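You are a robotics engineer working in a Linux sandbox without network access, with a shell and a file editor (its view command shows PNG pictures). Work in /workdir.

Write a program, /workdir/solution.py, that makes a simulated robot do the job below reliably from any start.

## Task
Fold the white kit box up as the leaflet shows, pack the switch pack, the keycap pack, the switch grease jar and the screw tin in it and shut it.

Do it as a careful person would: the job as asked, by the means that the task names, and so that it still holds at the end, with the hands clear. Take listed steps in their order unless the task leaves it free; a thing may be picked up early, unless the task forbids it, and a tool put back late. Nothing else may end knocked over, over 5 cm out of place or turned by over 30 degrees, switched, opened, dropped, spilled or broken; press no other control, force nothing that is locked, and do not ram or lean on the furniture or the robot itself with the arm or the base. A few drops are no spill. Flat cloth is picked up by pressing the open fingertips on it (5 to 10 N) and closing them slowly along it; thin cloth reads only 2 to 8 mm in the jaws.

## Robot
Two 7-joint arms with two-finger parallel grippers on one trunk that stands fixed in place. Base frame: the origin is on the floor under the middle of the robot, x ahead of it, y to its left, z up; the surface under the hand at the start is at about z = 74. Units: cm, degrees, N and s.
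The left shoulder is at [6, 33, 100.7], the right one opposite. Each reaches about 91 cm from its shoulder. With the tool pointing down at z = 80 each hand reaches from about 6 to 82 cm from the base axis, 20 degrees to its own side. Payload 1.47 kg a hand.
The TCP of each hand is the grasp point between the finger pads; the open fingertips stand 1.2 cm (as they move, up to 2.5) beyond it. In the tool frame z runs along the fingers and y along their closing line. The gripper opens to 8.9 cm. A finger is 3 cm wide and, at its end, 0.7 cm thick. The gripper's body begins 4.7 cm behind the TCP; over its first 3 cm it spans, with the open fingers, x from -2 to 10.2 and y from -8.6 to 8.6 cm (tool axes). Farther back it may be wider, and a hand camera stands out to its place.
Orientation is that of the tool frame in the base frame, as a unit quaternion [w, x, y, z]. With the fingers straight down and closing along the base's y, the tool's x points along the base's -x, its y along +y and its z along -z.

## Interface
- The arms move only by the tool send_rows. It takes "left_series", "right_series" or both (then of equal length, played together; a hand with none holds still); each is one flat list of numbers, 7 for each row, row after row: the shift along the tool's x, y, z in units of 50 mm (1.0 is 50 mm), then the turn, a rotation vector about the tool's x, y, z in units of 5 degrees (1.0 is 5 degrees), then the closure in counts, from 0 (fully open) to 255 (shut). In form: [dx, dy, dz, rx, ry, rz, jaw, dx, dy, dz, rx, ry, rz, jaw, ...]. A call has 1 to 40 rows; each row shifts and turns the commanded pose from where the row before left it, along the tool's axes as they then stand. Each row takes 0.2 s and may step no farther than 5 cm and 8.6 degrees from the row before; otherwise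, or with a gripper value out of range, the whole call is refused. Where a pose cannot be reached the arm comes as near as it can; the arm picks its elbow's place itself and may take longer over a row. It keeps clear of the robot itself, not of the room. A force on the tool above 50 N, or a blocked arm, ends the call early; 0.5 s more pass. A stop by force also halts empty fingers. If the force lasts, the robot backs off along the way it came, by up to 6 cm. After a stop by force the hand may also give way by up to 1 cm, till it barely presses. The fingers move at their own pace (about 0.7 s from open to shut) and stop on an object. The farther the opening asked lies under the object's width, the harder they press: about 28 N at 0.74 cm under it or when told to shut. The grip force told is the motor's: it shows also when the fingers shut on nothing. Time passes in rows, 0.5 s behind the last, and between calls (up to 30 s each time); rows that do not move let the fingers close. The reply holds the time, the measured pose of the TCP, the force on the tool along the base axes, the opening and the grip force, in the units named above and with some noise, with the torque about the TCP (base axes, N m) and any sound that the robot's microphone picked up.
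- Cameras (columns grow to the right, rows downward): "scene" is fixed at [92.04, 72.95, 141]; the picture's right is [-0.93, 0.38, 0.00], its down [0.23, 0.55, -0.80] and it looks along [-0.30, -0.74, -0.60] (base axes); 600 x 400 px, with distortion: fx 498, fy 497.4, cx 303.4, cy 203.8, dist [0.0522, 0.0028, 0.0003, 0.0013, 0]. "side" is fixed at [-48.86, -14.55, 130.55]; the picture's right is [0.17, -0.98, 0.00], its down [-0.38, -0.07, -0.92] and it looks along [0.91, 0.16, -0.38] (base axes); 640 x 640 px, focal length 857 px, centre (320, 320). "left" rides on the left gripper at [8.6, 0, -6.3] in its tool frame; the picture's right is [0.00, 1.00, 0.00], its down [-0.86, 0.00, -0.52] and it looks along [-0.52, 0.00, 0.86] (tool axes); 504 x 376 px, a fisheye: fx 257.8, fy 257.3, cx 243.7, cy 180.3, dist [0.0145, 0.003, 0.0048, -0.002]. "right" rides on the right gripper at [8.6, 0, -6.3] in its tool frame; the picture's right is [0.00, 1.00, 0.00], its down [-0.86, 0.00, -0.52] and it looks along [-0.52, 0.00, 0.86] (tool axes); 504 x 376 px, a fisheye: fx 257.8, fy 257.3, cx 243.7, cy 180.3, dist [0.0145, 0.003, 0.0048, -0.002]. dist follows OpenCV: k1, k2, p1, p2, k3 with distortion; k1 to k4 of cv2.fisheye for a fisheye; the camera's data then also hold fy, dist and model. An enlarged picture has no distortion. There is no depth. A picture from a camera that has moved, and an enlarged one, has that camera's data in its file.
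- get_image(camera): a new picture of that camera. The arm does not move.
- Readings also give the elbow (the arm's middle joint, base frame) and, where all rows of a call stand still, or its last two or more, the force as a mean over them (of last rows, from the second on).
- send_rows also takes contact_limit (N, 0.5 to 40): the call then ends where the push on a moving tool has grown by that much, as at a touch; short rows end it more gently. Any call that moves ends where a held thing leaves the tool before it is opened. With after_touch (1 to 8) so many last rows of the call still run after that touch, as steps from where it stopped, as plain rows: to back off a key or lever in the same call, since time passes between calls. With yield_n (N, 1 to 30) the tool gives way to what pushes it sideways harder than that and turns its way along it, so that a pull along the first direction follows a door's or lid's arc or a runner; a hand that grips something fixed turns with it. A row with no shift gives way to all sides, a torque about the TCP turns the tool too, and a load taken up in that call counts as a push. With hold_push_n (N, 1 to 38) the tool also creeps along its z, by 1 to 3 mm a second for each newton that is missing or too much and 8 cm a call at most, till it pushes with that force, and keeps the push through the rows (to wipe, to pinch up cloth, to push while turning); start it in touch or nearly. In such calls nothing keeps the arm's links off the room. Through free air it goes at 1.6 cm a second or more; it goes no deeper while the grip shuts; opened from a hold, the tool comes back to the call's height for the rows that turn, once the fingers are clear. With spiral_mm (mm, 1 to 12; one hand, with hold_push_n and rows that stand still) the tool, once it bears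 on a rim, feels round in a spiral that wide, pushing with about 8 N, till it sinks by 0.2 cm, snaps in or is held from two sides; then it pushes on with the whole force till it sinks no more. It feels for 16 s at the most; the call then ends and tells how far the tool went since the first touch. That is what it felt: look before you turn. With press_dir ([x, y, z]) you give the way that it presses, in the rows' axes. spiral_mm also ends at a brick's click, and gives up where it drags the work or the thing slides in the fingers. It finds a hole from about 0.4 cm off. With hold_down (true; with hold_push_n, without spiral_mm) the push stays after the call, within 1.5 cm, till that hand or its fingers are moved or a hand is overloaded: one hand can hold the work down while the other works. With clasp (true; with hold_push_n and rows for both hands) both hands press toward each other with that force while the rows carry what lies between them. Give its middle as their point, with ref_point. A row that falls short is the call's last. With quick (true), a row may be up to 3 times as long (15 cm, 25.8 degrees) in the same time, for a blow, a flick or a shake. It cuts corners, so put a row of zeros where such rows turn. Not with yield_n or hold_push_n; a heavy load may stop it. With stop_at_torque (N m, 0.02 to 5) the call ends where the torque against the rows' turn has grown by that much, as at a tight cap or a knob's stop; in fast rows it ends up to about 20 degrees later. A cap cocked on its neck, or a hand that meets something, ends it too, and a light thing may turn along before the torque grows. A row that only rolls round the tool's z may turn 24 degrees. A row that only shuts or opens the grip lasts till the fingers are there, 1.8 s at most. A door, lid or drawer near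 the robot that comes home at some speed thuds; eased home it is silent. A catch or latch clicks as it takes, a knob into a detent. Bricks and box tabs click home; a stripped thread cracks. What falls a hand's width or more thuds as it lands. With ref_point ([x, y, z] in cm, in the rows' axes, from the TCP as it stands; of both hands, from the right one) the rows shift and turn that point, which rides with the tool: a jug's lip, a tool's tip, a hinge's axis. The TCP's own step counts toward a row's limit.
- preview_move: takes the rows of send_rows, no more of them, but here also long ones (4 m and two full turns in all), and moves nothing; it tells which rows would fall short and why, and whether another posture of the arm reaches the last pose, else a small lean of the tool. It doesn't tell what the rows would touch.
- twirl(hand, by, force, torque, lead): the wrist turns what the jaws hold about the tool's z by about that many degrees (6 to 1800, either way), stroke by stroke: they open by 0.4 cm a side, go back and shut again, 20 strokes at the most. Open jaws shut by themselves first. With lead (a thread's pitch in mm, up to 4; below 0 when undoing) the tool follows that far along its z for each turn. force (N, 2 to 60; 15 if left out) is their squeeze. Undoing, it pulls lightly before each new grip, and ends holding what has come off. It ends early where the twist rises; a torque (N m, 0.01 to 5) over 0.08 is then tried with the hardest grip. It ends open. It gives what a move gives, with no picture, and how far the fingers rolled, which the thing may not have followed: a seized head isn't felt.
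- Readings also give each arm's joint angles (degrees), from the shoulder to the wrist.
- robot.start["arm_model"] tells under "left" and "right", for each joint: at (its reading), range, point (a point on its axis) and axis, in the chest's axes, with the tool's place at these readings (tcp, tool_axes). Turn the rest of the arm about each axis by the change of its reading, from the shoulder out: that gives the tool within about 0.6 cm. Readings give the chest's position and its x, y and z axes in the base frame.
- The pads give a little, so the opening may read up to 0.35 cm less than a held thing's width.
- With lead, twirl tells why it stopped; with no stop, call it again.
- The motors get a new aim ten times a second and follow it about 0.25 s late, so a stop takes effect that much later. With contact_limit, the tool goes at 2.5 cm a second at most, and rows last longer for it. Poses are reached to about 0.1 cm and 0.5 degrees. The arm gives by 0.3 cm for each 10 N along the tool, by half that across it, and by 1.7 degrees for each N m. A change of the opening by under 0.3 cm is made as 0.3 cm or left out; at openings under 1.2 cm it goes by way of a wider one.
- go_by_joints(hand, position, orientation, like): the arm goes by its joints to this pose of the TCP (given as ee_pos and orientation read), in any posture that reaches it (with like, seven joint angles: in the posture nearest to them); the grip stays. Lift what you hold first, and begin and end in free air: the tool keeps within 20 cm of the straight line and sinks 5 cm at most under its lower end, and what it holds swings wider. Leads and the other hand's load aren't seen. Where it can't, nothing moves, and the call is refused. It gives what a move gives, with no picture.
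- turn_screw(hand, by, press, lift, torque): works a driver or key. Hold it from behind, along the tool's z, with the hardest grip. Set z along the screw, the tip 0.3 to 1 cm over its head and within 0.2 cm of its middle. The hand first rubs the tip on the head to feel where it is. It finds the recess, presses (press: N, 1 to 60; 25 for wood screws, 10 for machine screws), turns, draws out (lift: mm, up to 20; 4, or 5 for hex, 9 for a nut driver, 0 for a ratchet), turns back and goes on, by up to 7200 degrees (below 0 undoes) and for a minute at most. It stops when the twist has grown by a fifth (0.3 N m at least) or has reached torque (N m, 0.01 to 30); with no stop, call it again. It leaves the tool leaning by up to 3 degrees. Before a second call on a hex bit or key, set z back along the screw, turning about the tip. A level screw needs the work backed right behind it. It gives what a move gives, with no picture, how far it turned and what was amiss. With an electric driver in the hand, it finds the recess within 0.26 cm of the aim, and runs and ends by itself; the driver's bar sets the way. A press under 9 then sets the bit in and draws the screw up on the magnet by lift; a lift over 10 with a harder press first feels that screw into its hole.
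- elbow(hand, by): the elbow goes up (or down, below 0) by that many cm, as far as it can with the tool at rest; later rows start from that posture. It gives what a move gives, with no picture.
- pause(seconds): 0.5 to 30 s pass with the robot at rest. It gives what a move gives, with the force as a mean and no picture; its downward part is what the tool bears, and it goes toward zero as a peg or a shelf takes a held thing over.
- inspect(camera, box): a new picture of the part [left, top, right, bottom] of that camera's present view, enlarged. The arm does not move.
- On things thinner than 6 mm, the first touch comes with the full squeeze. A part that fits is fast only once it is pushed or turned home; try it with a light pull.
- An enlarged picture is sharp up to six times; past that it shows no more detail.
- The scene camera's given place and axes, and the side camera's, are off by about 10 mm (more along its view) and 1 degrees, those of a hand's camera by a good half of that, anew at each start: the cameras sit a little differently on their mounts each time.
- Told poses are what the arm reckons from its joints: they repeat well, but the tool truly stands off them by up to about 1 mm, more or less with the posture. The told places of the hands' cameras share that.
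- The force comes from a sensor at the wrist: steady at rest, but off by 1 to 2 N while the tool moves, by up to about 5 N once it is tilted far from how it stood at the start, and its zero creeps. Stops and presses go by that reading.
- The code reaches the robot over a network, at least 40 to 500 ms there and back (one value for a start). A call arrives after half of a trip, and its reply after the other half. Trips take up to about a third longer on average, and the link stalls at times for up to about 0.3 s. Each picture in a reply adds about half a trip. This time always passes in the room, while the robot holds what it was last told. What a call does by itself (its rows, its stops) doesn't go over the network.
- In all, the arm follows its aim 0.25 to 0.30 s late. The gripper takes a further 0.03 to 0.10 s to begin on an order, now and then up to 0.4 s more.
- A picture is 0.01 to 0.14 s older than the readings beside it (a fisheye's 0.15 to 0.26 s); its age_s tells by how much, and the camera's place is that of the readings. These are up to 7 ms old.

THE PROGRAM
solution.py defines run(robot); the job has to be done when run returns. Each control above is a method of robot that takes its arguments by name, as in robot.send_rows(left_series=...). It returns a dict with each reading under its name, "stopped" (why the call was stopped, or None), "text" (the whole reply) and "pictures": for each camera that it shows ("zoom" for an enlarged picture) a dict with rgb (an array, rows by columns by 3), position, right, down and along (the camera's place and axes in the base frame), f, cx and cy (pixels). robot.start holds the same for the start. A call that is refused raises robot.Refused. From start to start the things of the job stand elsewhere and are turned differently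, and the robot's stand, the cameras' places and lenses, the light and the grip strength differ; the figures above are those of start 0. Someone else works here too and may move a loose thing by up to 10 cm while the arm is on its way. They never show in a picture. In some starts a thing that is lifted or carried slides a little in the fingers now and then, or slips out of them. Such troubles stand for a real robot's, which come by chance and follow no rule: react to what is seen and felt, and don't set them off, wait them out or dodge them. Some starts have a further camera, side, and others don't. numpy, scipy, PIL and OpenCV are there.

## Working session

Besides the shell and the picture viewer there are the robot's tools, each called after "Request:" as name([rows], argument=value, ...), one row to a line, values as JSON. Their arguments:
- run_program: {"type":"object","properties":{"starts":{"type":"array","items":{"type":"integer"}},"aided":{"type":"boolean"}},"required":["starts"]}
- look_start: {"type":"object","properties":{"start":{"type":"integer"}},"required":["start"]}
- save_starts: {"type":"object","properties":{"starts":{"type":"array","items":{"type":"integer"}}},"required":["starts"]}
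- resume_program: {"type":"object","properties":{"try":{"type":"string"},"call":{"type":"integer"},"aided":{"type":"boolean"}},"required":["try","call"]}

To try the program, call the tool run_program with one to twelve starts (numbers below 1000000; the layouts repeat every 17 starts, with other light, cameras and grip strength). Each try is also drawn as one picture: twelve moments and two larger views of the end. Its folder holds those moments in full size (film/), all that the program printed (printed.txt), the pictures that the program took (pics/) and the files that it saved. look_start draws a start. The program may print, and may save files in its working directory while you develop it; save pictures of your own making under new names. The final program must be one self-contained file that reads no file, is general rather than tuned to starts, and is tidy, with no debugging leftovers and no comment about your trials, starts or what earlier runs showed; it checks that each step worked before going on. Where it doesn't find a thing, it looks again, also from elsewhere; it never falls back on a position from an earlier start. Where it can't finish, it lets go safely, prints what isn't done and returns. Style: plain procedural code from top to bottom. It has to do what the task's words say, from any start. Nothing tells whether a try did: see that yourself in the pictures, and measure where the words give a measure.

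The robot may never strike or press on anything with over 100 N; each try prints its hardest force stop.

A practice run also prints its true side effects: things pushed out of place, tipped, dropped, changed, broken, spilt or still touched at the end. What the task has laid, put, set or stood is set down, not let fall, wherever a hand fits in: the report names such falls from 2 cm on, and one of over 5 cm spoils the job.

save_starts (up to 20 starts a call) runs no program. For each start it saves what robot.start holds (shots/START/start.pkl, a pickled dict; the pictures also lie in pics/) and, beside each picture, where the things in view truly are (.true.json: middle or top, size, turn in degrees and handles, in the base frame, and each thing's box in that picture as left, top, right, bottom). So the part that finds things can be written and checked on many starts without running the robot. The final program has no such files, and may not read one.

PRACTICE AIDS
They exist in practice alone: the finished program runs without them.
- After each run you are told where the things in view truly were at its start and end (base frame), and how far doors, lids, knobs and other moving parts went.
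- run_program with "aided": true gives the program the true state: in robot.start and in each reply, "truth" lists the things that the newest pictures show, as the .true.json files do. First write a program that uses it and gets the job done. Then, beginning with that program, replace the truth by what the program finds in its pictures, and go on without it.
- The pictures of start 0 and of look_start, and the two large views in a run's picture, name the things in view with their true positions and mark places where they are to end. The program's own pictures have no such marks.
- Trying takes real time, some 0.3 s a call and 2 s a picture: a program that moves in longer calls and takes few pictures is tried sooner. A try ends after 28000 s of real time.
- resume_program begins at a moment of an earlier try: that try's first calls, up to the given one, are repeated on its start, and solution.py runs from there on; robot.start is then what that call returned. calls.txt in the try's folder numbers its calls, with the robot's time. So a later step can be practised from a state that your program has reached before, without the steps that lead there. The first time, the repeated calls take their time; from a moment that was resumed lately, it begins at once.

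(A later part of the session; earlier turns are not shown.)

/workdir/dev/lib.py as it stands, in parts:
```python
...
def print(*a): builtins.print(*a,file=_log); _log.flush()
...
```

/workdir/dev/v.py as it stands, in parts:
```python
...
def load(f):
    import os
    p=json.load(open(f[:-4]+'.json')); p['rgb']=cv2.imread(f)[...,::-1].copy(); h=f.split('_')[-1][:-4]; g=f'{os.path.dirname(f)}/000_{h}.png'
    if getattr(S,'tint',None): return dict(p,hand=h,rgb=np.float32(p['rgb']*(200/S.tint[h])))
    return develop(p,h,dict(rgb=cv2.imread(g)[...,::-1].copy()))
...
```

```bash
cd /workdir; cat src/2_vision.py src/3_track.py
```

```text
# ---------------------------------------------------------------------------------- seeing

BROWN = 0.1


def tint(picture):
    """A camera's colour cast: the colour of the brightest parts of its picture, which are white card."""
    rgb = cv2.blur(picture["rgb"], (5, 5)).reshape(-1, 3)
    return np.median(rgb[rgb.min(axis=1) >= np.percentile(rgb.min(axis=1), 93)], axis=0)


def photograph(hand):
    move(hand, [S.aim[hand]])
    picture = S.robot.get_image(camera=hand)["pictures"][hand]
    return dict(picture, hand=hand, rgb=np.float32(picture["rgb"] * (200 / S.tint[hand])))


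def eye(picture):
    """Where a hand's camera truly stood, and its axes."""
    axes = np.column_stack([picture["right"], picture["down"], picture["along"]])
    mount = S.mount[picture["hand"]]
    return picture["position"] + axes @ mount[:3], axes @ Rotation.from_rotvec(mount[3:], degrees=True).as_matrix()


def colours(picture, points):
    """What a picture shows at an array of points in the base frame; black outside it."""
    position, axes = eye(picture)
    x, y, z = np.moveaxis((points - position) @ axes, -1, 0)
    off_axis = np.hypot(x, y) + 1e-9
    angle = np.minimum(np.arctan2(off_axis, z), 1.4)
    scale = angle * np.polyval([*picture["dist"][::-1], 1], angle ** 2) / off_axis
    columns, rows = picture["cx"] + picture["f"] * x * scale, picture["cy"] + picture["fy"] * y * scale
    return cv2.remap(picture["rgb"], columns.astype("f4"), rows.astype("f4"), cv2.INTER_LINEAR)


def green(rgb):
    """Which of these colours are the table's."""
    return rgb[..., 1] > 1.15 * rgb[..., 0] + 4


def grid(middle, radius, cell):
    """A square of points on the table; rows go along y and columns along x."""
    x, y = np.meshgrid(*2 * [np.arange(-radius, radius + cell / 2, cell)])
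    return np.dstack([middle[0] + x, middle[1] + y, np.full(x.shape, TABLE_Z)])


def border(corners, height, sides=(1, -1)):
    """Points (u, v, height, outward normal) along an edge of the box's right half, or its mirror image."""
    rows = []
    for first, last in zip(np.array(corners), np.array(corners[1:])):
        du, dv = last - first
        for part in span(0, 1, 0.7 / np.hypot(du, dv))[1:-1]:
            rows.append([*(first + (last - first) * part), height, *unit([dv, -du, 0])])
    return np.vstack([np.array(rows) * (side, 1, 1, side, 1, 1) for side in sides])


def blank_outline():
    """The edges of the flat blank, by the part that they belong to."""
    side = [(10.5, -11.87), (13.85, -11.87), (14.78, -9.8), (14.78, -6), (15, -6),
            (15, 5.9), (14.78, 5.9), (14.78, 9.4), (13.75, 11.36), (12.5, 11.36)]
    wing = [(11.43, 12.35), (12.45, 13.55), (13.72, 15.85), (13.72, 20), (10, 21.47)]
    return {"front": border([(9.6, -16.3), (9.9, -11.9)], CARD),
            "right side": border(side, CARD, [1]), "left side": border(side, CARD, [-1]),
            "right wing": border(wing, CARD, [1]), "left wing": border(wing, CARD, [-1]),
            "flap": border([(9.2, 22.3), (8.1, 26.2), (0, 26.2)], CARD)}


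def search_box(picture, radius, yaws):
    """The place near the last known one where the box's outline best parts table from card."""
    outline = np.vstack(list(S.outline.values()))
    cells = grid(S.box, radius + 30, 0.5)
    clear = {height: green(colours(picture, cells)) | green(colours(picture, cells + UP * height))
             for height in set(outline[:, 2])}
    found = []
    for yaw in yaws:
        score = 0
        for height in clear:
            edge, kernel = outline[outline[:, 2] == height], np.zeros((121, 121), "f4")
            for way in (1, -1):
                spots = np.rint((edge[:, :3] + 0.8 * way * edge[:, 3:]) @ turn(UP, yaw).T * 2).astype(int) + 60
                np.add.at(kernel, (spots[:, 1], spots[:, 0]), way)
            score = score + cv2.matchTemplate(clear[height].astype("f4"), kernel, cv2.TM_CCORR)
        _, best, _, (column, row) = cv2.minMaxLoc(cv2.GaussianBlur(score, (3, 3), 0))
        found.append((best, *cells[row + 60, column + 60, :2], yaw))
    return np.array(max(found)[1:])


def sightings(picture, reach):
    """Rays (camera axes) to where card meets table within reach of the outline, with its points and normals."""
    outline = np.vstack(list(S.outline.values()))
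    points, normals = outline[:, :3], outline[:, 3:]
    position, axes = eye(picture)
    points[np.sum((local(position, S.box) - points) * normals, axis=1) > 0, 2] = 0
    offsets = np.arange(-reach - 0.48, reach + 0.5, 0.04)
    lines = placed(points[:, None] + offsets[:, None] * normals[:, None], S.box)
    rgb, index = colours(picture, lines), np.arange(len(points))
    slope = gaussian_filter1d(rgb[..., 1] - rgb[..., 0], 3, axis=1, order=1)
    step = np.argmax(slope[:, 12:-12], axis=1) + 12
    inside, outside = rgb[index, step - 11], rgb[index, step + 11]
    good = green(outside) & ~green(inside) & (inside[:, 0] > outside[:, 0])
    return ((lines[index, step] - position) @ axes)[good], points[good], normals[good]


def misses(picture, rays, points, normals):
    """How far the sightings lie outside the outline."""
    position, axes = eye(picture)
    rays = rays @ axes.T
    hits = position + rays * ((TABLE_Z + points[:, 2] - position[2]) / rays[:, 2])[:, None]
    return np.sum((local(hits, S.box) - points) * normals, axis=1)


def fit_box(pictures, hand=None):
    """Fits the box's place, and the mount of that hand's camera, to pictures.

    Returns for each picture how many sightings bear the fit out, across the box and along it.
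    """
    def errors(values):
        S.box = values[:3]
        if hand:
            S.mount[hand] = values[3:]
        return np.concatenate([(values[:3] - before) * 0.05, values[3:] * 0.05]
                              + [misses(picture, *sights) for picture, sights in zip(pictures, seen)])

    before = S.box
    for reach in (1.6, 1.6, 0.9, 0.5, 0.4) if hand else (0.9, 0.5, 0.4):
        seen = [sightings(picture, reach) for picture in pictures]
        guess = np.r_[S.box, S.mount[hand] if hand else []]
        errors(least_squares(errors, guess, loss="cauchy", f_scale=reach / 4).x)
    return np.array([np.sum(sights[2][abs(misses(picture, *sights)) < 0.15, :2] ** 2, axis=0)
                     for picture, sights in zip(pictures, seen)])


def fold_angle(picture, edge_at, angles):
    """The angle at which a panel's brown cut edge, with the points edge_at(angle), shows; 0 if at none."""
    rgb = colours(picture, placed([edge_at(angle) for angle in angles], S.box))
    brown = np.median((rgb[..., 0] - rgb[..., 2]) / (rgb.mean(axis=2) + 20), axis=1)
    brown = gaussian_filter1d(brown, 1)
    return angles[brown.argmax()] if brown.max() > BROWN else 0


def survey_table(pictures):
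    """Finds the table's frame (from its front right corner), its depth and the spots that things take up."""
    cells = grid(S.box, 60, 0.5)
    spots = local(cells, S.box)
    blank = np.zeros(cells.shape[:2], "u1")
    corners = (placed(np.vstack(list(S.outline.values()))[:, :3], S.box) - cells[0, 0])[:, :2] * 2
    cv2.fillConvexPoly(blank, cv2.convexHull(np.rint(corners).astype("i4")), 1)
    blank = cv2.dilate(blank, np.ones((5, 5)))
    bare = np.any([green(colours(picture, cells)) for picture in pictures], axis=0)
    bare = cv2.morphologyEx(np.uint8(bare & (np.linalg.norm(spots, axis=2) < 60)), cv2.MORPH_OPEN, np.ones((3, 3)))
    patches = cv2.connectedComponents(bare | blank)[1]
    top = (bare > 0) & (patches == patches[120, 120])
    yaw = S.box[2] + (cv2.minAreaRect(spots[top][:, :2].astype("f4"))[2] + 45) % 90 - 45
    u, v, _ = local(cells[top], (0, 0, yaw)).T
    S.table = np.r_[placed((u.max(), v.min(), 0), (0, 0, yaw))[:2], yaw]
    S.depth = v.max() - v.min()
    taken = cv2.morphologyEx(1 - (bare | blank), cv2.MORPH_OPEN, np.ones((4, 4))) > 0
    taken = local(cells[taken], S.table)
    S.taken = taken[(taken[:, 0] < -2) & (taken[:, 1] > 1.5) & (taken[:, 1] < S.depth - 2), :2]


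def work_place():
    """Where the blank is best folded: its front strip over the table's edge, clear of things, in reach."""
    crowd = cKDTree(S.taken)
    swept = np.vstack([*(edge[::4, :3] for edge in blank_outline().values()),
                       [(-18, 0, 0), (-17, 18, 0), (-25, 18, 0), (-25, 21, 0), (-19, 24, 0)]])
    borne = np.array([(16.5, 15, 0), (16.5, 20, 0), (-17, -2, 0), (0, 38.2, 0), (-10, -8, 0), (6, -7, 0)])
    u, v = (values.ravel() for values in np.meshgrid(np.arange(-32, -12, 0.5), np.arange(4, 16, 0.5)))
    middles = np.column_stack([u, v, 0 * u])[:, None]
    found = []
    for yaw in range(-46, 47, 2):
        axes = turn(UP, yaw).T
        spots = middles + borne @ axes
        off = np.maximum(0, np.max([spots[..., 0], -spots[..., 1], spots[..., 1] - S.depth], axis=0))
        strip = np.maximum(0, (middles + np.array([-2, -13, 0]) @ axes)[:, 0, 1])
        gaps = crowd.query((middles + swept @ axes)[..., :2], distance_upper_bound=2)[0]
        cost = 30 * (off.sum(axis=1) + strip) + 10 * np.maximum(0, 2 - gaps).sum(axis=1)
        for hand, best in (("left", (-6, -55, 0)), ("right", (40, -8, 0))):
            cost += np.linalg.norm((middles + best @ axes - local(shoulder(hand), S.table))[:, 0, :2], axis=1)
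        found.append((cost.min(), *placed(middles[cost.argmin(), 0], S.table)[:2], S.table[2] + yaw))
    return np.array(min(found)[1:])


# ---------------------------------------------------------------------------------- keeping track of the box

def other(hand):
    return "left" if hand == "right" else "right"


def hover(hand, point, camera, where=None):
    """Brings a hand over a point, upright as far as its reach allows."""
    goal = pose(point, in_reach(hand, point, -UP, np.array(camera), where), np.array(camera), where=where)
    if np.linalg.norm(goal[0] - S.aim[hand][0]) > 1:
        travel(hand, goal, point[2] + TIP)


def look(hand, point, camera, where=None):
    hover(hand, point, camera, where)
    return photograph(hand)


def discover_box():
    """Finds the flat blank with the right hand's camera, which is calibrated on it; returns the pictures."""
    middle = np.r_[(S.aim["left"][0] + S.aim["right"][0])[:2] / 2, 0]
    position, axes = S.aim["right"]
    for offset in ((0, 0, 0), (12, 0, 0), (0, -15, 0), (12, 0, 8)):
        if any(offset):
            travel("right", (position + offset, axes))
        pictures = [photograph("right")]
        fits = []
        for quarter in range(0, 360, 90):
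            S.box, S.mount["right"] = middle, np.zeros(6)
            S.box = search_box(pictures[0], 35, range(quarter - 180, quarter - 90, 3))
            fits.append((fit_box(pictures, "right").sum(), S.box, S.mount["right"]))
        support, S.box, S.mount["right"] = max(fits, key=lambda fit: fit[0])
        if support > 60:
            views = [look("right", *view) for view in (((-1, 4, 19), -U), ((0, 9, 19), V), ((7, 6, 17), U))]
            if fit_box(views, "right").min() > 8:
                return pictures + views
    raise Stuck("the box was not found")


def calibrate_left():
    """Finds how the left hand's camera sits on its mount; returns the pictures."""
    for _ in range(3):
        views = [look("left", *view) for view in (((-2, 14, 17), V), ((-7, 8, 17), -U), ((-2, 6, 17), -V))]
        before = S.box
        if fit_box(views + [photograph("right")], "left").min() > 8:
            return views
        S.box, S.mount["left"] = before, np.zeros(6)
        find_box()
    raise Stuck("the left hand's pictures of the box do not agree")


def find_box():
    """Looks from the hands' lookouts where the box is now, and searches for it if it has been moved."""
    last = S.box
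    for rise in (0, 6, 12):
        pictures = [look(hand, point + UP * rise, camera, last) for hand, (point, camera) in S.lookout.items()]
        for picture in [None] + pictures:
            S.box = last
            if picture:
                S.box = search_box(picture, 12 + rise, last[2] + np.arange(-30, 31, 3))
            support = fit_box(pictures)
            if min(*support.sum(axis=0), *support.sum(axis=1)) > 8:
                return
        S.box = last
    raise Stuck("the box was lost from sight")


def hold(hand, spot, along, camera, newtons, at=(0, 0, TIP)):
    """Pins the box down at a spot, and checks with the other hand's camera that it is still in place."""
    for _ in range(4):
        find_box()
        expected = S.box
        hover(other(hand), *S.lookout[other(hand)])
        jaws(hand, 0)
        travel(hand, pose((*spot[:2], 8), in_reach(hand, spot + 2 * UP, along, camera), camera, at))
        if touch(hand, 9 - spot[2]) and tip(hand, at)[2] < spot[2] + 1.5:
            bear_down(hand, newtons)
            still = fit_box([photograph(other(hand))]).sum() > 8 and apart(S.box, expected) < 0.8
            S.box = expected
            if still:
                return
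        lift_off(hand, 8)
    raise Stuck("the box could not be held down")


def let_go(hand):
    """Takes the working hand out of the way, then ends this hand's hold."""
    hover(other(hand), *S.lookout[other(hand)])
    lift_off(hand)


def bring_box():
    """Slides the box by its right side to the work place, unless it is there."""
    def grip(distance, where):
        return pose(SIDE + distance * spoke(U, S.angle["right side"]), -spoke(U, S.angle["right side"]), V,
                    where=where)

    for _ in range(4):
        find_box()
        if apart(S.box, S.work) < 2:
            return
        jaws("right", 4)
        travel("right", grip(7, S.box))
        if not move("right", [grip(2.4, S.box)], step=0.5, contact_limit=4):
            jaws("right", 0)
            if 0.12 < opening("right") < 0.7:
                move("right", [grip(2.4, S.work)] * 2, step=0.8, degrees=2, holding=True)
                position, axes = measured("right")
                yaw = np.degrees(np.arctan2(-axes[0, 0], axes[1, 0]))
                S.box = np.r_[(position - grip(2.4, (0, 0, yaw))[0])[:2], yaw]
        jaws("right", 4)
        move("right", [grip(10, S.box)], step=2)
        jaws("right", 0)
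    raise Stuck("the box could not be brought to the table's edge")
```

```bash
cd /workdir; cat src/4_fold.py src/6_shut.py; cat /tmp/d.py; cat dev/trace.py dev/build.sh dev/resume.sh dev/lg.sh dev/v.py
```

```text
# ---------------------------------------------------------------------------------- folding

SIDE = np.array([10.15, 0, CARD / 2])
WING = np.array([9.71, 17.7, CARD / 2])
BACK = np.array([0, 6.15, CARD / 2])


def panel(hinge, out, length, half, moment, most, rest, height):
    """A panel: the middle of its hinge, the way it points, its length and half the width of its free edge,
    the moment (N cm) that bends it, how far it is bent and the angle at which it is to rest."""
    return SimpleNamespace(**locals())


MIRROR = np.array([-1, 1, 1])
PANELS = {"right side": panel(SIDE, U, 4.85, 5, 16, 142, 72, WALL),
          "left side": panel(SIDE * MIRROR, -U, 4.85, 5, 16, 142, 72, WALL),
          "right wing": panel(WING, U, 3.69, 1.7, 14, 162, 83, 4),
          "left wing": panel(WING * MIRROR, -U, 3.69, 1.7, 14, 160, 83, 4),
          "flap": panel(np.array([0, 22.27, CARD / 2]), V, 3.93, 7, 24, 130, 70, 4)}


def free_edge(name, degrees):
    """Points along a panel's free edge, when it is folded up by degrees."""
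    part = PANELS[name]
    length = part.length + (0.3 if "wing" in name else 0)
    along = np.linspace(-part.half, part.half, 15)[:, None] * np.cross(part.out, UP)
    return part.hinge + length * spoke(part.out, degrees) + along


def blade(hand, part, out, up, load=(0, 0, 0)):
    """The pose with the inner edge of the shut fingertips at out and up from the foot of a panel's hinge."""
    point = (*(part.hinge + part.out * out)[:2], up)
    return loaded(hand, pose(point, -UP, part.out, (-FINGER, 0, TIP)), load)


def prise(hand, part):
    """Presses the fingers against a flat panel's edge and lifts it by friction; tells whether it came."""
    out, length = part.out, part.length
    lift = part.moment / length
    push = 4.5 + 1.4 * lift

    def at():
        point = tip(hand, (-FINGER, 0, TIP))
        return (point - part.hinge) @ out, point[2]

    travel(hand, blade(hand, part, length + 0.45, 0.9), 19)
    if not touch(hand, 1.6, 3):
        return False
    move(hand, [blade(hand, part, length + 0.45, at()[1] - 0.03, 3 * UP)] * 2)
    floor = at()[1]
    move(hand, [blade(hand, part, length - 0.05, floor, 3 * out + 3 * UP)]
         + [blade(hand, part, length - 0.1, floor, push * out + 3 * UP)] * 2, step=0.2)
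    edge, radius = at()[0], length - 0.1
    move(hand, [blade(hand, part, edge + radius * (cos(a) - 1) + 0.1 * sin(a),
                      floor + radius * sin(a) + 0.1 * (1 - cos(a)),
                      push * spoke(out, a) + lift * min(1, a / 15) * spoke(out, a - 90))
                for a in range(0, 53, 4)], step=0.5)
    came = force(hand) @ spoke(out, 52) > 3
    move(hand, [blade(hand, part, edge - length * (1 - cos(52)) + 1.1, length * sin(52) - 0.3),
                blade(hand, part, edge + 0.7, length * sin(22))], step=1)
    return came


def overbend(hand, part, most):
    """Sweeps a panel that already stands off the table over to most degrees, and lets it spring back."""
    out, length = part.out, part.length
    drop = length * sin(22) - 0.4
    lowest = length * sin(62) - drop

    def over(a):
        radius = min(length - 0.9, lowest + (a - 90) / 40)
        return blade(hand, part, radius * cos(a) + 0.15 * sin(a), 0.15 + radius * sin(a) - 0.15 * cos(a),
                     spoke(out, a - 90) * part.moment / radius)

    move(hand, [blade(hand, part, length + 0.9, 0.4)], step=1.5)
    move(hand, [blade(hand, part, length * cos(a) + 0.15 * sin(a), length * sin(a) - drop,
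                      out * 1.6 * part.moment / length) for a in range(22, 63, 5)]
         + [over(a) for a in span(90, most, 5)] + [over(most)], step=0.6)
    move(hand, [over(a) for a in span(most, 95, 10)] + [blade(hand, part, length * cos(75) + 1, lowest)], step=1.5)


def crease(hand, name, slack):
    """Folds a panel up till it rests at its angle, or at most slack degrees under it."""
    part = PANELS[name]
    angle, most = 0, part.most
    jaws(hand, 0)
    for _ in range(4):
        if angle > 15:
            move(hand, [blade(hand, part, part.length + 0.9, 7)])
        if angle > 15 or prise(hand, part):
            overbend(hand, part, most)
        position, axes = S.aim[hand]
        move(hand, [(np.r_[position[:2], TABLE_Z + 10], axes), blade(hand, part, 0, 12)])
        angle = fold_angle(photograph(hand), lambda a: free_edge(name, a), range(121))
        if angle >= part.rest - slack:
            S.angle[name] = angle
            del S.outline[name]
            return
        if angle > 55:
            most = min(172, most + 1.6 * (part.rest - angle))
    raise Stuck(f"the {name} did not stay up")


def fold_ear(hand, end):
    """Turns the ear at the front (end -1) or back (end 1) of this hand's side wall inward."""
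    name = hand + " side"
    part = PANELS[name]
    out, hinge = part.out, part.hinge + 5.83 * end * V
    along = in_reach(hand, hinge + 3.5 * out + 5 * end * V + UP, leaning(out, 8), out)

    def push(a, clear=0.0):
        ear, face = end * V * cos(a) - out * sin(a), out * cos(a) + end * V * sin(a)
        corner = out * np.interp(a, [65, 90, 115], [1.2, 0, -1.4]) + end * V
        return pose(hinge + 4 * ear + (CARD / 2 + clear) * face + corner + 0.7 * UP, along, out)

    def top_edge(a):
        flat = hinge + 4.63 * out + np.linspace(1, 3.4, 15)[:, None] * end * V
        return swung(swung(flat, hinge, end * V, a), part.hinge, out, S.angle[name])

    most = 172 if end > 0 else 134
    for _ in range(3):
        travel(hand, push(0, 2.2))
        move(hand, [push(a) for a in span(0, most, 7)] + [push(most)] * 2, step=0.8)
        move(hand, [push(a) for a in span(most, 65, 10)], step=1.5)
        shift(hand, 11 * UP, step=3)
        picture = photograph(hand)
        S.angle[name] = fold_angle(picture, lambda a: free_edge(name, a), range(121))
        if fold_angle(picture, top_edge, range(0, 121, 2)) > (80 if end > 0 else 55):
            return
        most += 3
    raise Stuck(f"an ear of the {name} did not stay in")


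def roll_front_wall():
    """Rolls the front strip up over the ears and down inside, and ends pinching the double wall."""
    root = np.array([-2, -6.16, CARD / 2])

    def finger(point, lean, aside, short=0.0, width=0.0, load=(0, 0, 0)):
        at = (0, width / 2 + aside, tip_length(width) - short)
        return loaded("left", (*pose(point, leaning(-V, lean), -U, at), width), load)

    def on_strip(wall, inner, distance):
        top = inner - np.interp(inner - wall, [0, 20, 65, 180], [0, 10, 13, 90])
        return (root + 4.78 * spoke(-V, wall) + 0.69 * spoke(-V, top) + distance * spoke(-V, inner)
                + CARD / 2 * spoke(-V, inner - 90))

    def lean(a):
        return np.interp(a, [60, 100, 140, 170, 200], [40, 16, -8, -8, 0])

    travel("left", finger(root - 11.2 * V - 0.3 * UP, 40, 0.65, 0.8))
    poses = [finger(root + 10.05 * spoke(-V, a) + CARD / 2 * spoke(-V, a - 90), 40, 0.65, 0.8,
                    load=2 * spoke(-V, a) + 2.5 * min(1, a / 10) * spoke(-V, a - 90)) for a in range(0, 51, 5)]
    for a in range(65, 181, 5):
        load = (np.interp(a, [60, 100, 130], [2.5, 1.5, 0]) * spoke(-V, a - 90)
                + np.interp(a, [60, 100, 120, 180], [1, 5, 8, 6.5]) * UP)
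        poses.append(finger(on_strip(min(80, a - 19), a, np.interp(a, [60, 80], [3.8, 3.6])), lean(a),
                            np.interp(a, [100, 180], [0.6, 0.3]), np.interp(a, [100, 180], [0.2, 0]), load=load))
    move("left", poses + poses[-1:] * 2, step=1)
    move("left", [finger(on_strip(80, 180, 3.6 - 0.3 * width / 4.6), lean(180), 0.3, 0, width, 6.5 * UP)
                  for width in [*np.linspace(0.9, 4.6, 9), 4.6, 4.6]], step=1)
    for angles in (range(185, 201, 5), range(205, 216, 5), range(220, 241, 5), range(245, 261, 5)):
        poses = []
        for a in angles:
            wall, aside = np.interp(a, [195, 225], [80, 90]), np.interp(a, [180, 200], [0.3, 0])
            point = on_strip(wall, a, 3.6)
            outside = root[1] - 4.78 * cos(wall) - np.interp(a, [190, 205], [0.55, 0.15])
            poses.append(finger(point, lean(a), aside, 0, min(4.6, point[1] - outside - aside),
                                np.interp(a, [180, 230, 260], [6.5, 4, 0]) * UP))
        move("left", poses, step=1)
    move("left", [finger(np.array([-2, -5.82, 1.4]), 0, 0)] * 4)


def lock_front_wall():
    """Rocks the pinched wall till it has closed up, then pushes its tabs home; tells whether both clicked."""
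    height = tip("left")[2]

    def pinch(rock, newtons):
        goal = pose((-2, -6.31, height), leaning(U, rock), -U, (0, -opening("left") / 2, TIP))
        return loaded("left", goal, newtons * UP)

    S.give["left"] = give("left")
    move("left", [pinch(0, 0)] * 2)
    for rock in (8, -8) * 7:
        if opening("left") > 1:
            move("left", [pinch(rock, -2)] * 2, degrees=4)
    move("left", [pinch(0, 0)] * 2)
    for newtons in (15, 28, 36, 42, 46, 50):
        if S.clicks < 2 and 0.8 < opening("left") < 1.1 and force("left")[2] < 43:
            move("left", [pinch(0, newtons)] * 3)
    move("left", [pinch(0, 0)] * 2)
    return S.clicks >= 2


def fold_front_wall():
    S.clicks = 0
    for _ in range(2):
        bring_box()
        hold("right", np.array([1, 3, CARD]), leaning(V, 30), V, 30)
        roll_front_wall()
        locked = lock_front_wall() or lock_front_wall()
        jaws("left", 3)
        shift("left", 9 * UP, step=1.5)
        jaws("left", 0)
        let_go("right")
        if locked:
            S.outline["front"] = border([(0, -6.31), (10.35, -6.31), (10.35, 5.9)], WALL)
            S.angle["right side"] = S.angle["left side"] = 89
            return
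    raise Stuck("the front wall's tabs did not click home")


def raise_lid():
    """Creases the back wall by swinging the lid up by its right wing, and lets it rest half open."""
    wing = S.angle["right wing"]
    tilt = turn(V, 90 - wing)

    def grip(angle, back=0.0):
        lid = turn(U, angle + np.interp(angle, [46, 95], [0, -20]))
        along = lid @ tilt @ leaning(V, 28)
        point = BACK + 4.75 * spoke(V, angle) + lid @ ((9.71, 6.32, 0) + 1.35 * spoke(U, wing))
        return pose(point - along * back, along, lid @ tilt @ V)

    def flap_edge(a):
        return swung(free_edge("flap", S.angle["flap"]), BACK, V, a)

    for _ in range(2):
        jaws("right", 3)
        travel("right", grip(0, 5))
        move("right", [grip(0)], step=1.5)
        jaws("right", 0)
        why = move("right", [grip(a) for a in [*span(0, 95, 4), 95, 95, *span(91, 46, 4), 46]], step=1.2, holding=True)
        jaws("right", 3)
        position, axes = S.aim["right"]
        move("right", [(position - 6 * axes[:, 2], axes)])
        jaws("right", 0)
        S.angle["back wall"] = fold_angle(look("right", *S.lookout["right"]), flap_edge, range(71))
        if S.angle["back wall"] > 25:
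            return
    raise Stuck("the lid did not stay up")


def set_out():
    """Finds the blank and the place at the table's edge where it is to be folded."""
    S.tint = {hand: tint(S.robot.start["pictures"][hand]) for hand in S.aim}
    S.outline, S.angle = blank_outline(), {}
    S.lookout = {"right": (np.array([20, 19, 17]), (1, 0.5, 0))}
    jaws("right", 0)
    survey_table(discover_box())
    S.work = work_place()


def fold_right_side():
    home = S.aim["left"]
    hold("left", np.array([-4.5, 0, CARD]), leaning(-U, 20), -U, 25)
    crease("right", "right side", 8)
    let_go("left")
    travel("left", home)
    bring_box()


def fold_left_side():
    calibrate_left()
    S.lookout["left"] = (np.array([-14, -4, 17]), (-1, -1, 0))
    hold("right", np.array([4.5, 0, CARD]), leaning(U, 20), U, 25)
    crease("left", "left side", 8)
    fold_ear("left", -1)
    fold_ear("left", 1)
    let_go("right")


def fold_right_ears():
    hold("left", np.array([-4.5, 0, CARD]), leaning(-U, 20), -U, 25)
    fold_ear("right", -1)
    fold_ear("right", 1)
    let_go("left")


def fold_wings_and_flap():
    for name, spot, newtons, slack in (("right wing", (-3, 17.5), 28, 2), ("left wing", (5, 17.5), 28, 2),
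                                       ("flap", (0, 15.5), 32, 6)):
        hold("left", np.array([*spot, CARD]), leaning(-V, 35), -U, newtons)
        crease("right", name, slack)
        let_go("left")


def fold_back_wall():
    hold("left", np.array([-4.5, -0.5, CARD]), leaning((-1, -0.25, 0), 14), -U, 25)
    raise_lid()
    let_go("left")


# ---------------------------------------------------------------------------------- shutting

def ridge(wall, lid):
    """The fold between lid and flap, with the back wall and the lid at these angles to the table."""
    return BACK + 4.5 * U + 4.83 * spoke(V, wall) + 11.29 * spoke(V, lid)


def behind_lid(wall, lid, lean, width, back=3.0):
    """The pose with the jaws astride the ridge and the rear finger on the lid, that far back from it."""
    along = leaning(V, lean)
    way = along if lid < 90 - lean else -spoke(V, lid)
    point = ridge(wall, lid) + CARD / 2 * spoke(V, lid - 90) + back * way
    return (*pose(point, along, U, (0, -width / 2, tip_length(width))), width)


def astride(wall, lid, flap):
    """The same, with the front finger holding the flap bent to an angle."""
    _, across, up = -3 * spoke(V, lid) - 2.6 * spoke(V, lid + flap) + CARD / 2 * (
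        spoke(V, lid - 90) - spoke(V, lid + flap - 90))
    return behind_lid(wall, lid, -np.degrees(np.arctan2(up, across)), np.hypot(across, up))


def swing_lid_shut():
    """Swings the lid over, steers its flap in behind the front wall and presses it down."""
    start = S.angle["back wall"] - 3
    jaws("right", OPEN)
    position, axes, _ = behind_lid(start, start, 25, OPEN, 1.5)
    travel("right", (position + turn(UP, S.box[2]) @ V * 1.5, axes), 19)
    swing = [(a, a, 25, 1.5) for a in span(start, 61, 4)] + [
        (66, 68, 24, 1.7), (73, 77, 22, 1.9), (81, 87, 20, 2.2), (87, 96, 20, 2.5), (90, 105, 20, 2.8),
        (90, 115, 20, 3), (90, 125, 20, 3), (90, 135, 20, 3), (90, 135, 20, 3)]
    tuck = ((90, 135, 72), (90, 135, 72), (88, 140, 78), (86, 145, 83), (84, 149, 87), (82, 153, 90),
            (82, 153, 90), (80, 157, 93), (79, 160, 95), (79, 163, 95), (79, 163, 95))
    for poses in ([behind_lid(wall, lid, lean, OPEN, back) for wall, lid, lean, back in swing],
                  [behind_lid(90, 135, 20, width) for width in span(OPEN, 4.8, 0.6)],
                  [astride(*angles) for angles in tuck],
                  [behind_lid(82, 165, -15, 4.2), behind_lid(84, 167, 0, 4.5), behind_lid(86, 170, 10, 4.5)]):
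        move("right", poses, step=1, degrees=4)
    move("right", [behind_lid(88, a, 10, 4.5) for a in range(172, 186, 2)], step=0.4, contact_limit=10)
    lift_off("right", 8)


def shut_lid():
    hold("left", np.array([-7, -5.75, WALL]), leaning((-0.6, -1, 0), 30), -V, 18, (-FINGER, 0, TIP))
    swing_lid_shut()
    let_go("left")

_fit=fit_box
def fit_box(pictures,hand=None):
    if S.clicks<2 or 'flap' in S.outline: return _fit(pictures,hand)
    b=S.box; r=_fit(pictures,hand); say('tray fit',r.round().tolist(),S.box-b); S.box=b; return r*0+20
def tour():
    for h,p,c in (('left',(-14,-4,17),(-1,-1,0)),('left',(0,0,17),-V),('left',(-4,0,17),-U),('left',(-14,-4,17),(-1,-1,0)),('right',(17,0,17),U),('right',(6,3,20),U),('right',(20,19,17),(1,.5,0))): look(h,np.array(p),c)
STEPS=['set_out','fold_right_side','fold_left_side','fold_right_ears','fold_front_wall','fold_wings_and_flap','fold_back_wall','tour','shut_lid','tour']
TRACE=dict(hold=0,crease=0,prise=0,overbend=0,fold_ear=0,roll_front_wall=2,lock_front_wall=2,raise_lid=2,bring_box=0,calibrate_left=0,discover_box=0,swing_lid_shut=2)


# ---- dev tracing
import time as _time, traceback as _tb, json as _json, pickle as _pickle
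_log=open('log.txt','w'); _T={}; _D=[0]; _t0=_time.time(); _N=dict(calls=0,pics=0)
np.set_printoptions(precision=2,suppress=True,linewidth=200)
def say(*a): print('  '*_D[0]+' '.join(str(x) for x in a),file=_log); _log.flush()
def _short(n): return ''.join(w[0] for w in n[14:].split())
def _angles(): return ' '.join(f"{_short(n)}={t['now']:.0f}" for n,t in _T.items() if 'now' in t and abs(t['now'])>.5)
def _boxerr():
    b=_T.get('white kit box')
    if not b: return ''
    d=local([*b['centre'][:2],74],S.box); return f"err({d[0]:.2f},{d[1]:.2f},{(b['yaw']-S.box[2]+180)%360-180:.1f})"
class _Robot:
    def __init__(s,r): s.r=r; s.start=r.start; s.Refused=r.Refused; s.note(r.start)
    def note(s,r):
        for t in r.get('truth') or []: _T[t['name']]=t
    def __getattr__(s,n):
        def f(**k):
            r=getattr(s.r,n)(**k); s.note(r); _N['calls']+=1
            if n=='get_image':
                _N['pics']+=1; _pickle.dump(dict(box=S.box,mount=S.mount,truth=dict(_T),outline=getattr(S,'outline',None),angle=getattr(S,'angle',None),tint=S.tint),open(f"p{_N['calls']:03d}.pkl",'wb'))
            ex=[l for l in r['text'].split('\n') if l and not l.startswith(('time_s','left_','right_','chest','left joints','right joints','stops so far')) and 'as much as was asked' not in l and 'hardest press of' not in l] if n!='get_image' else []
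            if ex: say('>>',_N['calls'],[e[:150] for e in ex])
            if n=='send_rows' and _V:
                h='left' if 'left_series' in k else 'right'; S.reply=r
                say('.',_N['calls'],h[0],len(k[h+'_series'])//7,'tip',tip(h),'F',force(h),'w',opening(h),_angles() if _V>1 else '')
            return r
        return f
_V=0
def _trace(name,verbose=None):
    f=globals()[name]
    def g(*a,**k):
        global _V
        v=_V
        if verbose is not None: _V=verbose
        tag=name+' '+' '.join(str(x) for x in a if isinstance(x,(str,int)))
        if verbose is not None: say('{',tag,'call',_N['calls'],'t',S.reply['time_s'])
        _D[0]+=1
        try: r=f(*a,**k)
        finally: _D[0]-=1; _V=v
        if name=='fit_box': say('fit',_N['calls'],r.round().astype(int).tolist(),S.box,_boxerr())
        elif name=='fold_angle': say('angle',_N['calls'],r,'|',_angles())
        elif name=='bear_down': say('bear',a[0],'tip',tip(a[0]),'F',force(a[0]),'q',S.reply[a[0]+'_joint angles'])
        else: say('}',tag,'->',r if isinstance(r,(bool,np.bool_,str,np.ndarray,tuple)) else '','call',_N['calls'],'t',S.reply['time_s'],_angles() if verbose is not None else '')
        return r
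    globals()[name]=g
for _n in ('fit_box','fold_angle','bear_down','work_place','search_box'): _trace(_n)
for _n,_v in TRACE.items(): _trace(_n,_v)
def run(robot):
    import base64
    r=_Robot(robot); first=0
    try:
        if 'STATE' in globals():
            d=_pickle.loads(base64.b64decode(STATE)); first=d.pop('step'); _T.update(d.pop('truth')); vars(S).update(d); S.robot,S.reply=r,robot.start; _N['calls']=S.__dict__.pop('calls')
        else: wake(r)
        for k,name in list(enumerate(STEPS))[first:]:
            if k>first:
                S.reply=r.pause(seconds=.5)
                _pickle.dump(dict({a:b for a,b in vars(S).items() if a not in('robot','reply')},step=k,truth=_T,calls=_N['calls']),open(f'state{k}.pkl','wb'))
            say('=== STEP',k,name,'call',_N['calls'],'t',S.reply['time_s'])
            exec(name+'()' if name.isidentifier() else name,globals())
    except Exception: say(_tb.format_exc()[-700:])
    say('END',_N,'t',S.reply['time_s'],'real',round(_time.time()-_t0),_angles())
#!/bin/bash
# usage: build.sh [extra.py]  -> solution.py with tracing
cd /workdir; cat src/[0-9]_*.py $1 dev/trace.py > solution.py; python3 -c "import ast;ast.parse(open('solution.py').read())"; python3 -m pyflakes solution.py 2>/dev/null | head
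#!/bin/bash
# usage: resume.sh extra.py rundir step
cd /workdir; python3 - "$@" <<'P'
import sys,base64,pickle,glob
f=glob.glob(f'runs/{sys.argv[2]}/state{sys.argv[3]}.pkl')[0]; b=open(f,'rb').read()
open('/tmp/extra.py','w').write(open(sys.argv[1]).read()+f'\nSTATE={base64.b64encode(b)!r}\n'); print('resume',f,'call',pickle.loads(b)['calls'])
P
dev/build.sh /tmp/extra.py
#!/bin/bash
# lg.sh run from to
awk -v a="$2" -v b="$3" '/^=== STEP/{k=$3} k>=a && k<=b' /workdir/runs/$1/log.txt | grep -v "search_box\|^{ \|^  { \|\^\^\|~~" | cut -c1-${4:-170}
import sys,json,glob,pickle,time; sys.path.insert(0,'/workdir/dev')
for f in sorted(glob.glob('/workdir/src/[0-9]_*.py')): exec(open(f).read())
np.set_printoptions(precision=2,suppress=True,linewidth=200)
def develop(p,h,first=None): return dict(p,hand=h,rgb=np.float32(p['rgb']*(200/tint(first or p))))
def load(f):
    import os
    p=json.load(open(f[:-4]+'.json')); p['rgb']=cv2.imread(f)[...,::-1].copy(); h=f.split('_')[-1][:-4]; g=f'{os.path.dirname(f)}/000_{h}.png'
    if getattr(S,'tint',None): return dict(p,hand=h,rgb=np.float32(p['rgb']*(200/S.tint[h])))
    return develop(p,h,dict(rgb=cv2.imread(g)[...,::-1].copy()))
def reset():
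    S.mount={'left':np.zeros(6),'right':np.zeros(6)}; S.outline=blank_outline(); S.box=np.zeros(3)
def draw(p):
    im=cv2.resize(np.uint8(p['rgb'][...,::-1].clip(0,255)),None,fx=1.5,fy=1.5)
    rays,pts,ns=sightings(p,.4); m=misses(p,rays,pts,ns)
    def px(d):
        r=np.hypot(d[:,0],d[:,1]); a=np.arctan2(r,d[:,2]); s=a*np.polyval([*p['dist'][::-1],1],a*a)/r
        return (np.c_[p['cx']+p['f']*d[:,0]*s,p['cy']+p['fy']*d[:,1]*s]+.5)*1.5
    o=np.vstack(list(S.outline.values())); pos,ax=eye(p)
    for q in px((placed(o[:,:3],S.box)-pos)@ax): cv2.circle(im,tuple(int(x) for x in q),1,(255,0,0),-1)
    for q,e in zip(px(rays),m): cv2.circle(im,tuple(int(x) for x in q),2,(0,255,0) if abs(e)<.15 else (0,0,255),-1)
    return im
def sheet(ims,cols=2):
    ims=ims+[ims[0]*0]*(-len(ims)%cols); cv2.imwrite('/workdir/dev/m.png',np.vstack([np.hstack(ims[k:k+cols]) for k in range(0,len(ims),cols)]))
def calls(run):
    run=glob.glob(f'/workdir/runs/{run}')[0]; return [int(f[-7:-4]) for f in sorted(glob.glob(run+'/p[0-9]*.pkl'))]
def state(run,n):
    ns=calls(run); run=glob.glob(f'/workdir/runs/{run}')[0]; d=pickle.load(open(f'{run}/p{n:03d}.pkl','rb')); S.box,S.mount,S.outline,S.angle=d['box'],d['mount'],d['outline'],d['angle']; S.truth=d['truth']; S.tint=d.get('tint')
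    fs=sorted((f for f in glob.glob(run+'/pics/*.png') if '/000_' not in f),key=lambda f:int(f.split('/')[-1].split('_')[0]))
    return load(fs[ns.index(n)-len(ns)])
def label(im,t): cv2.putText(im,str(t),(5,20),0,.7,(0,0,255),2); return im
def raw(p,k=1): return cv2.resize(np.uint8(p['rgb'][...,::-1].clip(0,255)),None,fx=k,fy=k)
```

```bash
cd /workdir; ls runs | tail -20; for r in 052_start7 052_start4; do echo $r; dev/lg.sh $r 3 9 200 | tail -45; done
```

```text
044_start1
044_start11
044_start13
044_start14
044_start15
044_start2
044_start6
044_start8
045_start7
046_start7
047_start7
048_start7
049_start15
049_start8
051_start7
052_start1
052_start13
052_start4
052_start7
053_start1
052_start7
=== STEP 3 fold_right_ears call 117 t 257.9
  fit 124 [[23, 33], [14, 12]] [  38.92   -9.26 -128.18] err(-0.10,0.03,-0.8)
  bear left tip [-4.7   0.01  0.72] F [ 1.4   0.97 22.7 ] q [57.1, 28.7, -17.7, 115.8, 44.0, 42.8, 58.6]
  fit 130 [[24, 34]] [  38.91   -9.29 -128.11] err(-0.13,0.02,-0.9)
} hold left 25 ->  call 130 t 285.3 rbe=-1 rs=71 rfe=-1 lbe=91 ls=64 lfe=72
  angle 138 74 | rbe=-1 rs=71 rfe=71 lbe=91 ls=64 lfe=72
  angle 138 72 | rbe=-1 rs=71 rfe=71 lbe=91 ls=64 lfe=72
} fold_ear right -1 ->  call 138 t 310.1 rbe=-1 rs=71 rfe=71 lbe=91 ls=64 lfe=72
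  angle 145 63 | rbe=90 rs=62 rfe=71 lbe=91 ls=64 lfe=71
  angle 145 90 | rbe=90 rs=62 rfe=71 lbe=91 ls=64 lfe=71
} fold_ear right 1 ->  call 145 t 327.0 rbe=90 rs=62 rfe=71 lbe=91 ls=64 lfe=71
=== STEP 4 fold_front_wall call 149 t 342.8
  fit 155 [[26, 32], [13, 16]] [  38.96   -9.17 -128.39] err(0.00,0.05,-0.6)
} bring_box  ->  call 155 t 348.9 rbe=90 rs=62 rfe=71 lbe=91 ls=64 lfe=71
  fit 159 [[23, 34], [13, 14]] [  38.94   -9.2  -128.29] err(-0.04,0.05,-0.7)
  bear right tip [1.04 3.11 0.97] F [-1.9  -2.27 30.6 ] q [58.1, 27.6, -42.2, 124.9, 48.8, 64.4, 20.6]
  fit 165 [[14, 16]] [  39.1    -8.96 -129.12] err(0.25,0.07,0.1)
} hold right 30 ->  call 165 t 363.3 rbe=90 rs=62 rfe=71 lbe=91 ls=64 lfe=71
  >> 166 ["left hand out of reach, approached as far as the arm can: row 13 (row 13: the arm would meet the robot's body; short by 2.3 cm and 0.0 degrees)"]
  . 166 l 18 tip [ -2.21 -17.28  10.31] F [-0.42  0.05 -0.5 ] w 0.0 rbe=90 rs=62 rfe=71 lbe=91 ls=64 lfe=71
' if name.isidentifier() else name,globals())
  File "<string>", line 1, in <module>
  File "solution.py", line 772, in fold_front_wall
    roll_front_wall()
  File "solution.py", line 959, in g
    try: r=f(*a,**k)
  File "solution.py", line 723, in roll_front_wall
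    travel("left", finger(root - 11.2 * V - 0.3 * UP, 40, 0.65, 0.8))
  File "solution.py", line 235, in travel
    raise Stuck(f"the {hand} hand could not get to its place ({why})")
<run_path>.Stuck: the left hand could not get to its place (out of reach)

END {'calls': 166, 'pics': 29} t 366.9 real 529 rbe=90 rs=62 rfe=71 lbe=91 ls=64 lfe=71
052_start4
=== STEP 3 fold_right_ears call 120 t 276.5
  fit 127 [[26, 34], [14, 22]] [  34.56   -5.82 -135.19] err(0.03,-0.05,0.2)
  bear left tip [-4.57 -0.04  0.76] F [ 1.33  2.9  23.3 ] q [-5.6, 30.4, 46.4, 127.4, -3.7, 32.3, 84.8]
  fit 133 [[27, 34]] [  34.59   -5.79 -135.19] err(0.07,-0.06,0.2)
} hold left 25 ->  call 133 t 305.1 rbe=-1 rs=69 lbe=90 rfe=-1 ls=61 lfe=73
  angle 141 71 | rbe=-1 rs=72 lbe=90 rfe=71 ls=61 lfe=73
  angle 141 68 | rbe=-1 rs=72 lbe=90 rfe=71 ls=61 lfe=73
} fold_ear right -1 ->  call 141 t 330.7 rbe=-1 rs=72 lbe=90 rfe=71 ls=61 lfe=73
  angle 147 61 | rbe=89 rs=62 lbe=90 rfe=71 ls=61 lfe=73
  angle 147 92 | rbe=89 rs=62 lbe=90 rfe=71 ls=61 lfe=73
} fold_ear right 1 ->  call 147 t 347.4 rbe=89 rs=62 lbe=90 rfe=71 ls=61 lfe=73
=== STEP 4 fold_front_wall call 151 t 363.6
  fit 157 [[26, 34], [14, 21]] [  34.58   -5.76 -135.2 ] err(0.01,-0.09,0.2)
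} bring_box  ->  call 157 t 370.5 rbe=89 rs=62 lbe=90 rfe=71 ls=61 lfe=73
  fit 161 [[27, 34], [14, 23]] [  34.58   -5.77 -135.25] err(0.01,-0.11,0.3)
  bear right tip [1.09 3.14 1.06] F [-2.32 -2.49 28.3 ] q [80.0, 26.4, -57.3, 134.6, 60.0, 62.5, 23.9]
  fit 167 [[14, 22]] [  34.52   -5.81 -135.21] err(-0.06,-0.09,0.2)
} hold right 30 ->  call 167 t 385.9 rbe=89 rs=62 lbe=90 rfe=71 ls=61 lfe=73
  >> 168 ["left hand out of reach, approached as far as the arm can: row 13 (row 13: the arm would meet the robot's body; short by 2.1 cm and 0.0 degrees)"]
  . 168 l 18 tip [ -1.95 -17.28  10.01] F [-0.56 -0.29 -0.1 ] w 0.0 rbe=89 rs=62 lbe=90 rfe=71 ls=61 lfe=73
' if name.isidentifier() else name,globals())
  File "<string>", line 1, in <module>
  File "solution.py", line 772, in fold_front_wall
    roll_front_wall()
  File "solution.py", line 959, in g
    try: r=f(*a,**k)
  File "solution.py", line 723, in roll_front_wall
    travel("left", finger(root - 11.2 * V - 0.3 * UP, 40, 0.65, 0.8))
  File "solution.py", line 235, in travel
    raise Stuck(f"the {hand} hand could not get to its place ({why})")
<run_path>.Stuck: the left hand could not get to its place (out of reach)

END {'calls': 168, 'pics': 29} t 391.3 real 569 rbe=89 rs=62 lbe=90 rfe=71 ls=61 lfe=73
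```

```bash
cd /workdir; cat dev/lay.py; python3 dev/lay.py; python3 - <<'P'
import pickle
d=pickle.load(open('shots/0/start.pkl','rb'))
print(d.keys()); print(d['arm_model']['left'])
P
```

```text
import json,numpy as np,glob
T=json.load(open('/workdir/dev/tables.json'))
def truth(s):
    D={}
    for f in glob.glob(f'/workdir/shots/{s}/pics/*.true.json'):
        j=json.load(open(f))
        for t in (j if isinstance(j,list) else j.get('things',j.get('truth',[]))): D[t['name']]=t
    return D
def frame(s):
    yaw,c=T[str(s)]; a=np.radians(yaw); U=np.array([np.cos(a),np.sin(a)]); V=np.array([-U[1],U[0]]); return np.array(c),U,V,yaw
def tc(s,p):
    c,U,V,_=frame(s); d=np.array(p[:2])-c; return np.array([-d@U,d@V])
dict_keys(['stopped', 'text', 'time_s', 'left_ee_pos', 'left_orientation', 'left_ft_force', 'left_torque', 'left_grip_width', 'left_gripper_force', 'left_joint angles', 'left_elbow', 'right_ee_pos', 'right_orientation', 'right_ft_force', 'right_torque', 'right_grip_width', 'right_gripper_force', 'right_joint angles', 'right_elbow', 'chest position', 'chest axes', 'pictures', 'arm_model'])
{'at': [50.99, -15.2, -24.07, 120.41, -6.44, 73.65, -150.36], 'range': [[-175.0, 175.0], [-116.0, 118.0], [-175.0, 175.0], [-3.0, 181.0], [-175.0, 175.0], [-95.0, 178.0], [-175.0, 175.0]], 'point': [[6.0, 33.0, 0.0], [6.0, 33.0, 0.0], [1.17, 38.97, 28.28], [5.74, 36.72, 29.53], [36.66, 20.23, 27.26], [36.66, 20.23, 27.26], [43.27, 16.49, 17.56]], 'axis': [[0.0, 0.0, -1.0], [0.7771, 0.6294, 0.0], [0.165, -0.2037, -0.965], [0.4619, 0.8805, -0.1069], [-0.8351, 0.4723, 0.282], [0.4925, 0.8703, 0.0007], [0.0001, -0.0009, 1.0]], 'slides': [False, False, False, False, False, False, False], 'tcp': [43.27, 16.51, 2.58], 'tool_axes': [[-1.0, -0.0024, 0.0001], [-0.0024, 1.0, 0.0009],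 [-0.0001, 0.0009, -1.0]]}
```

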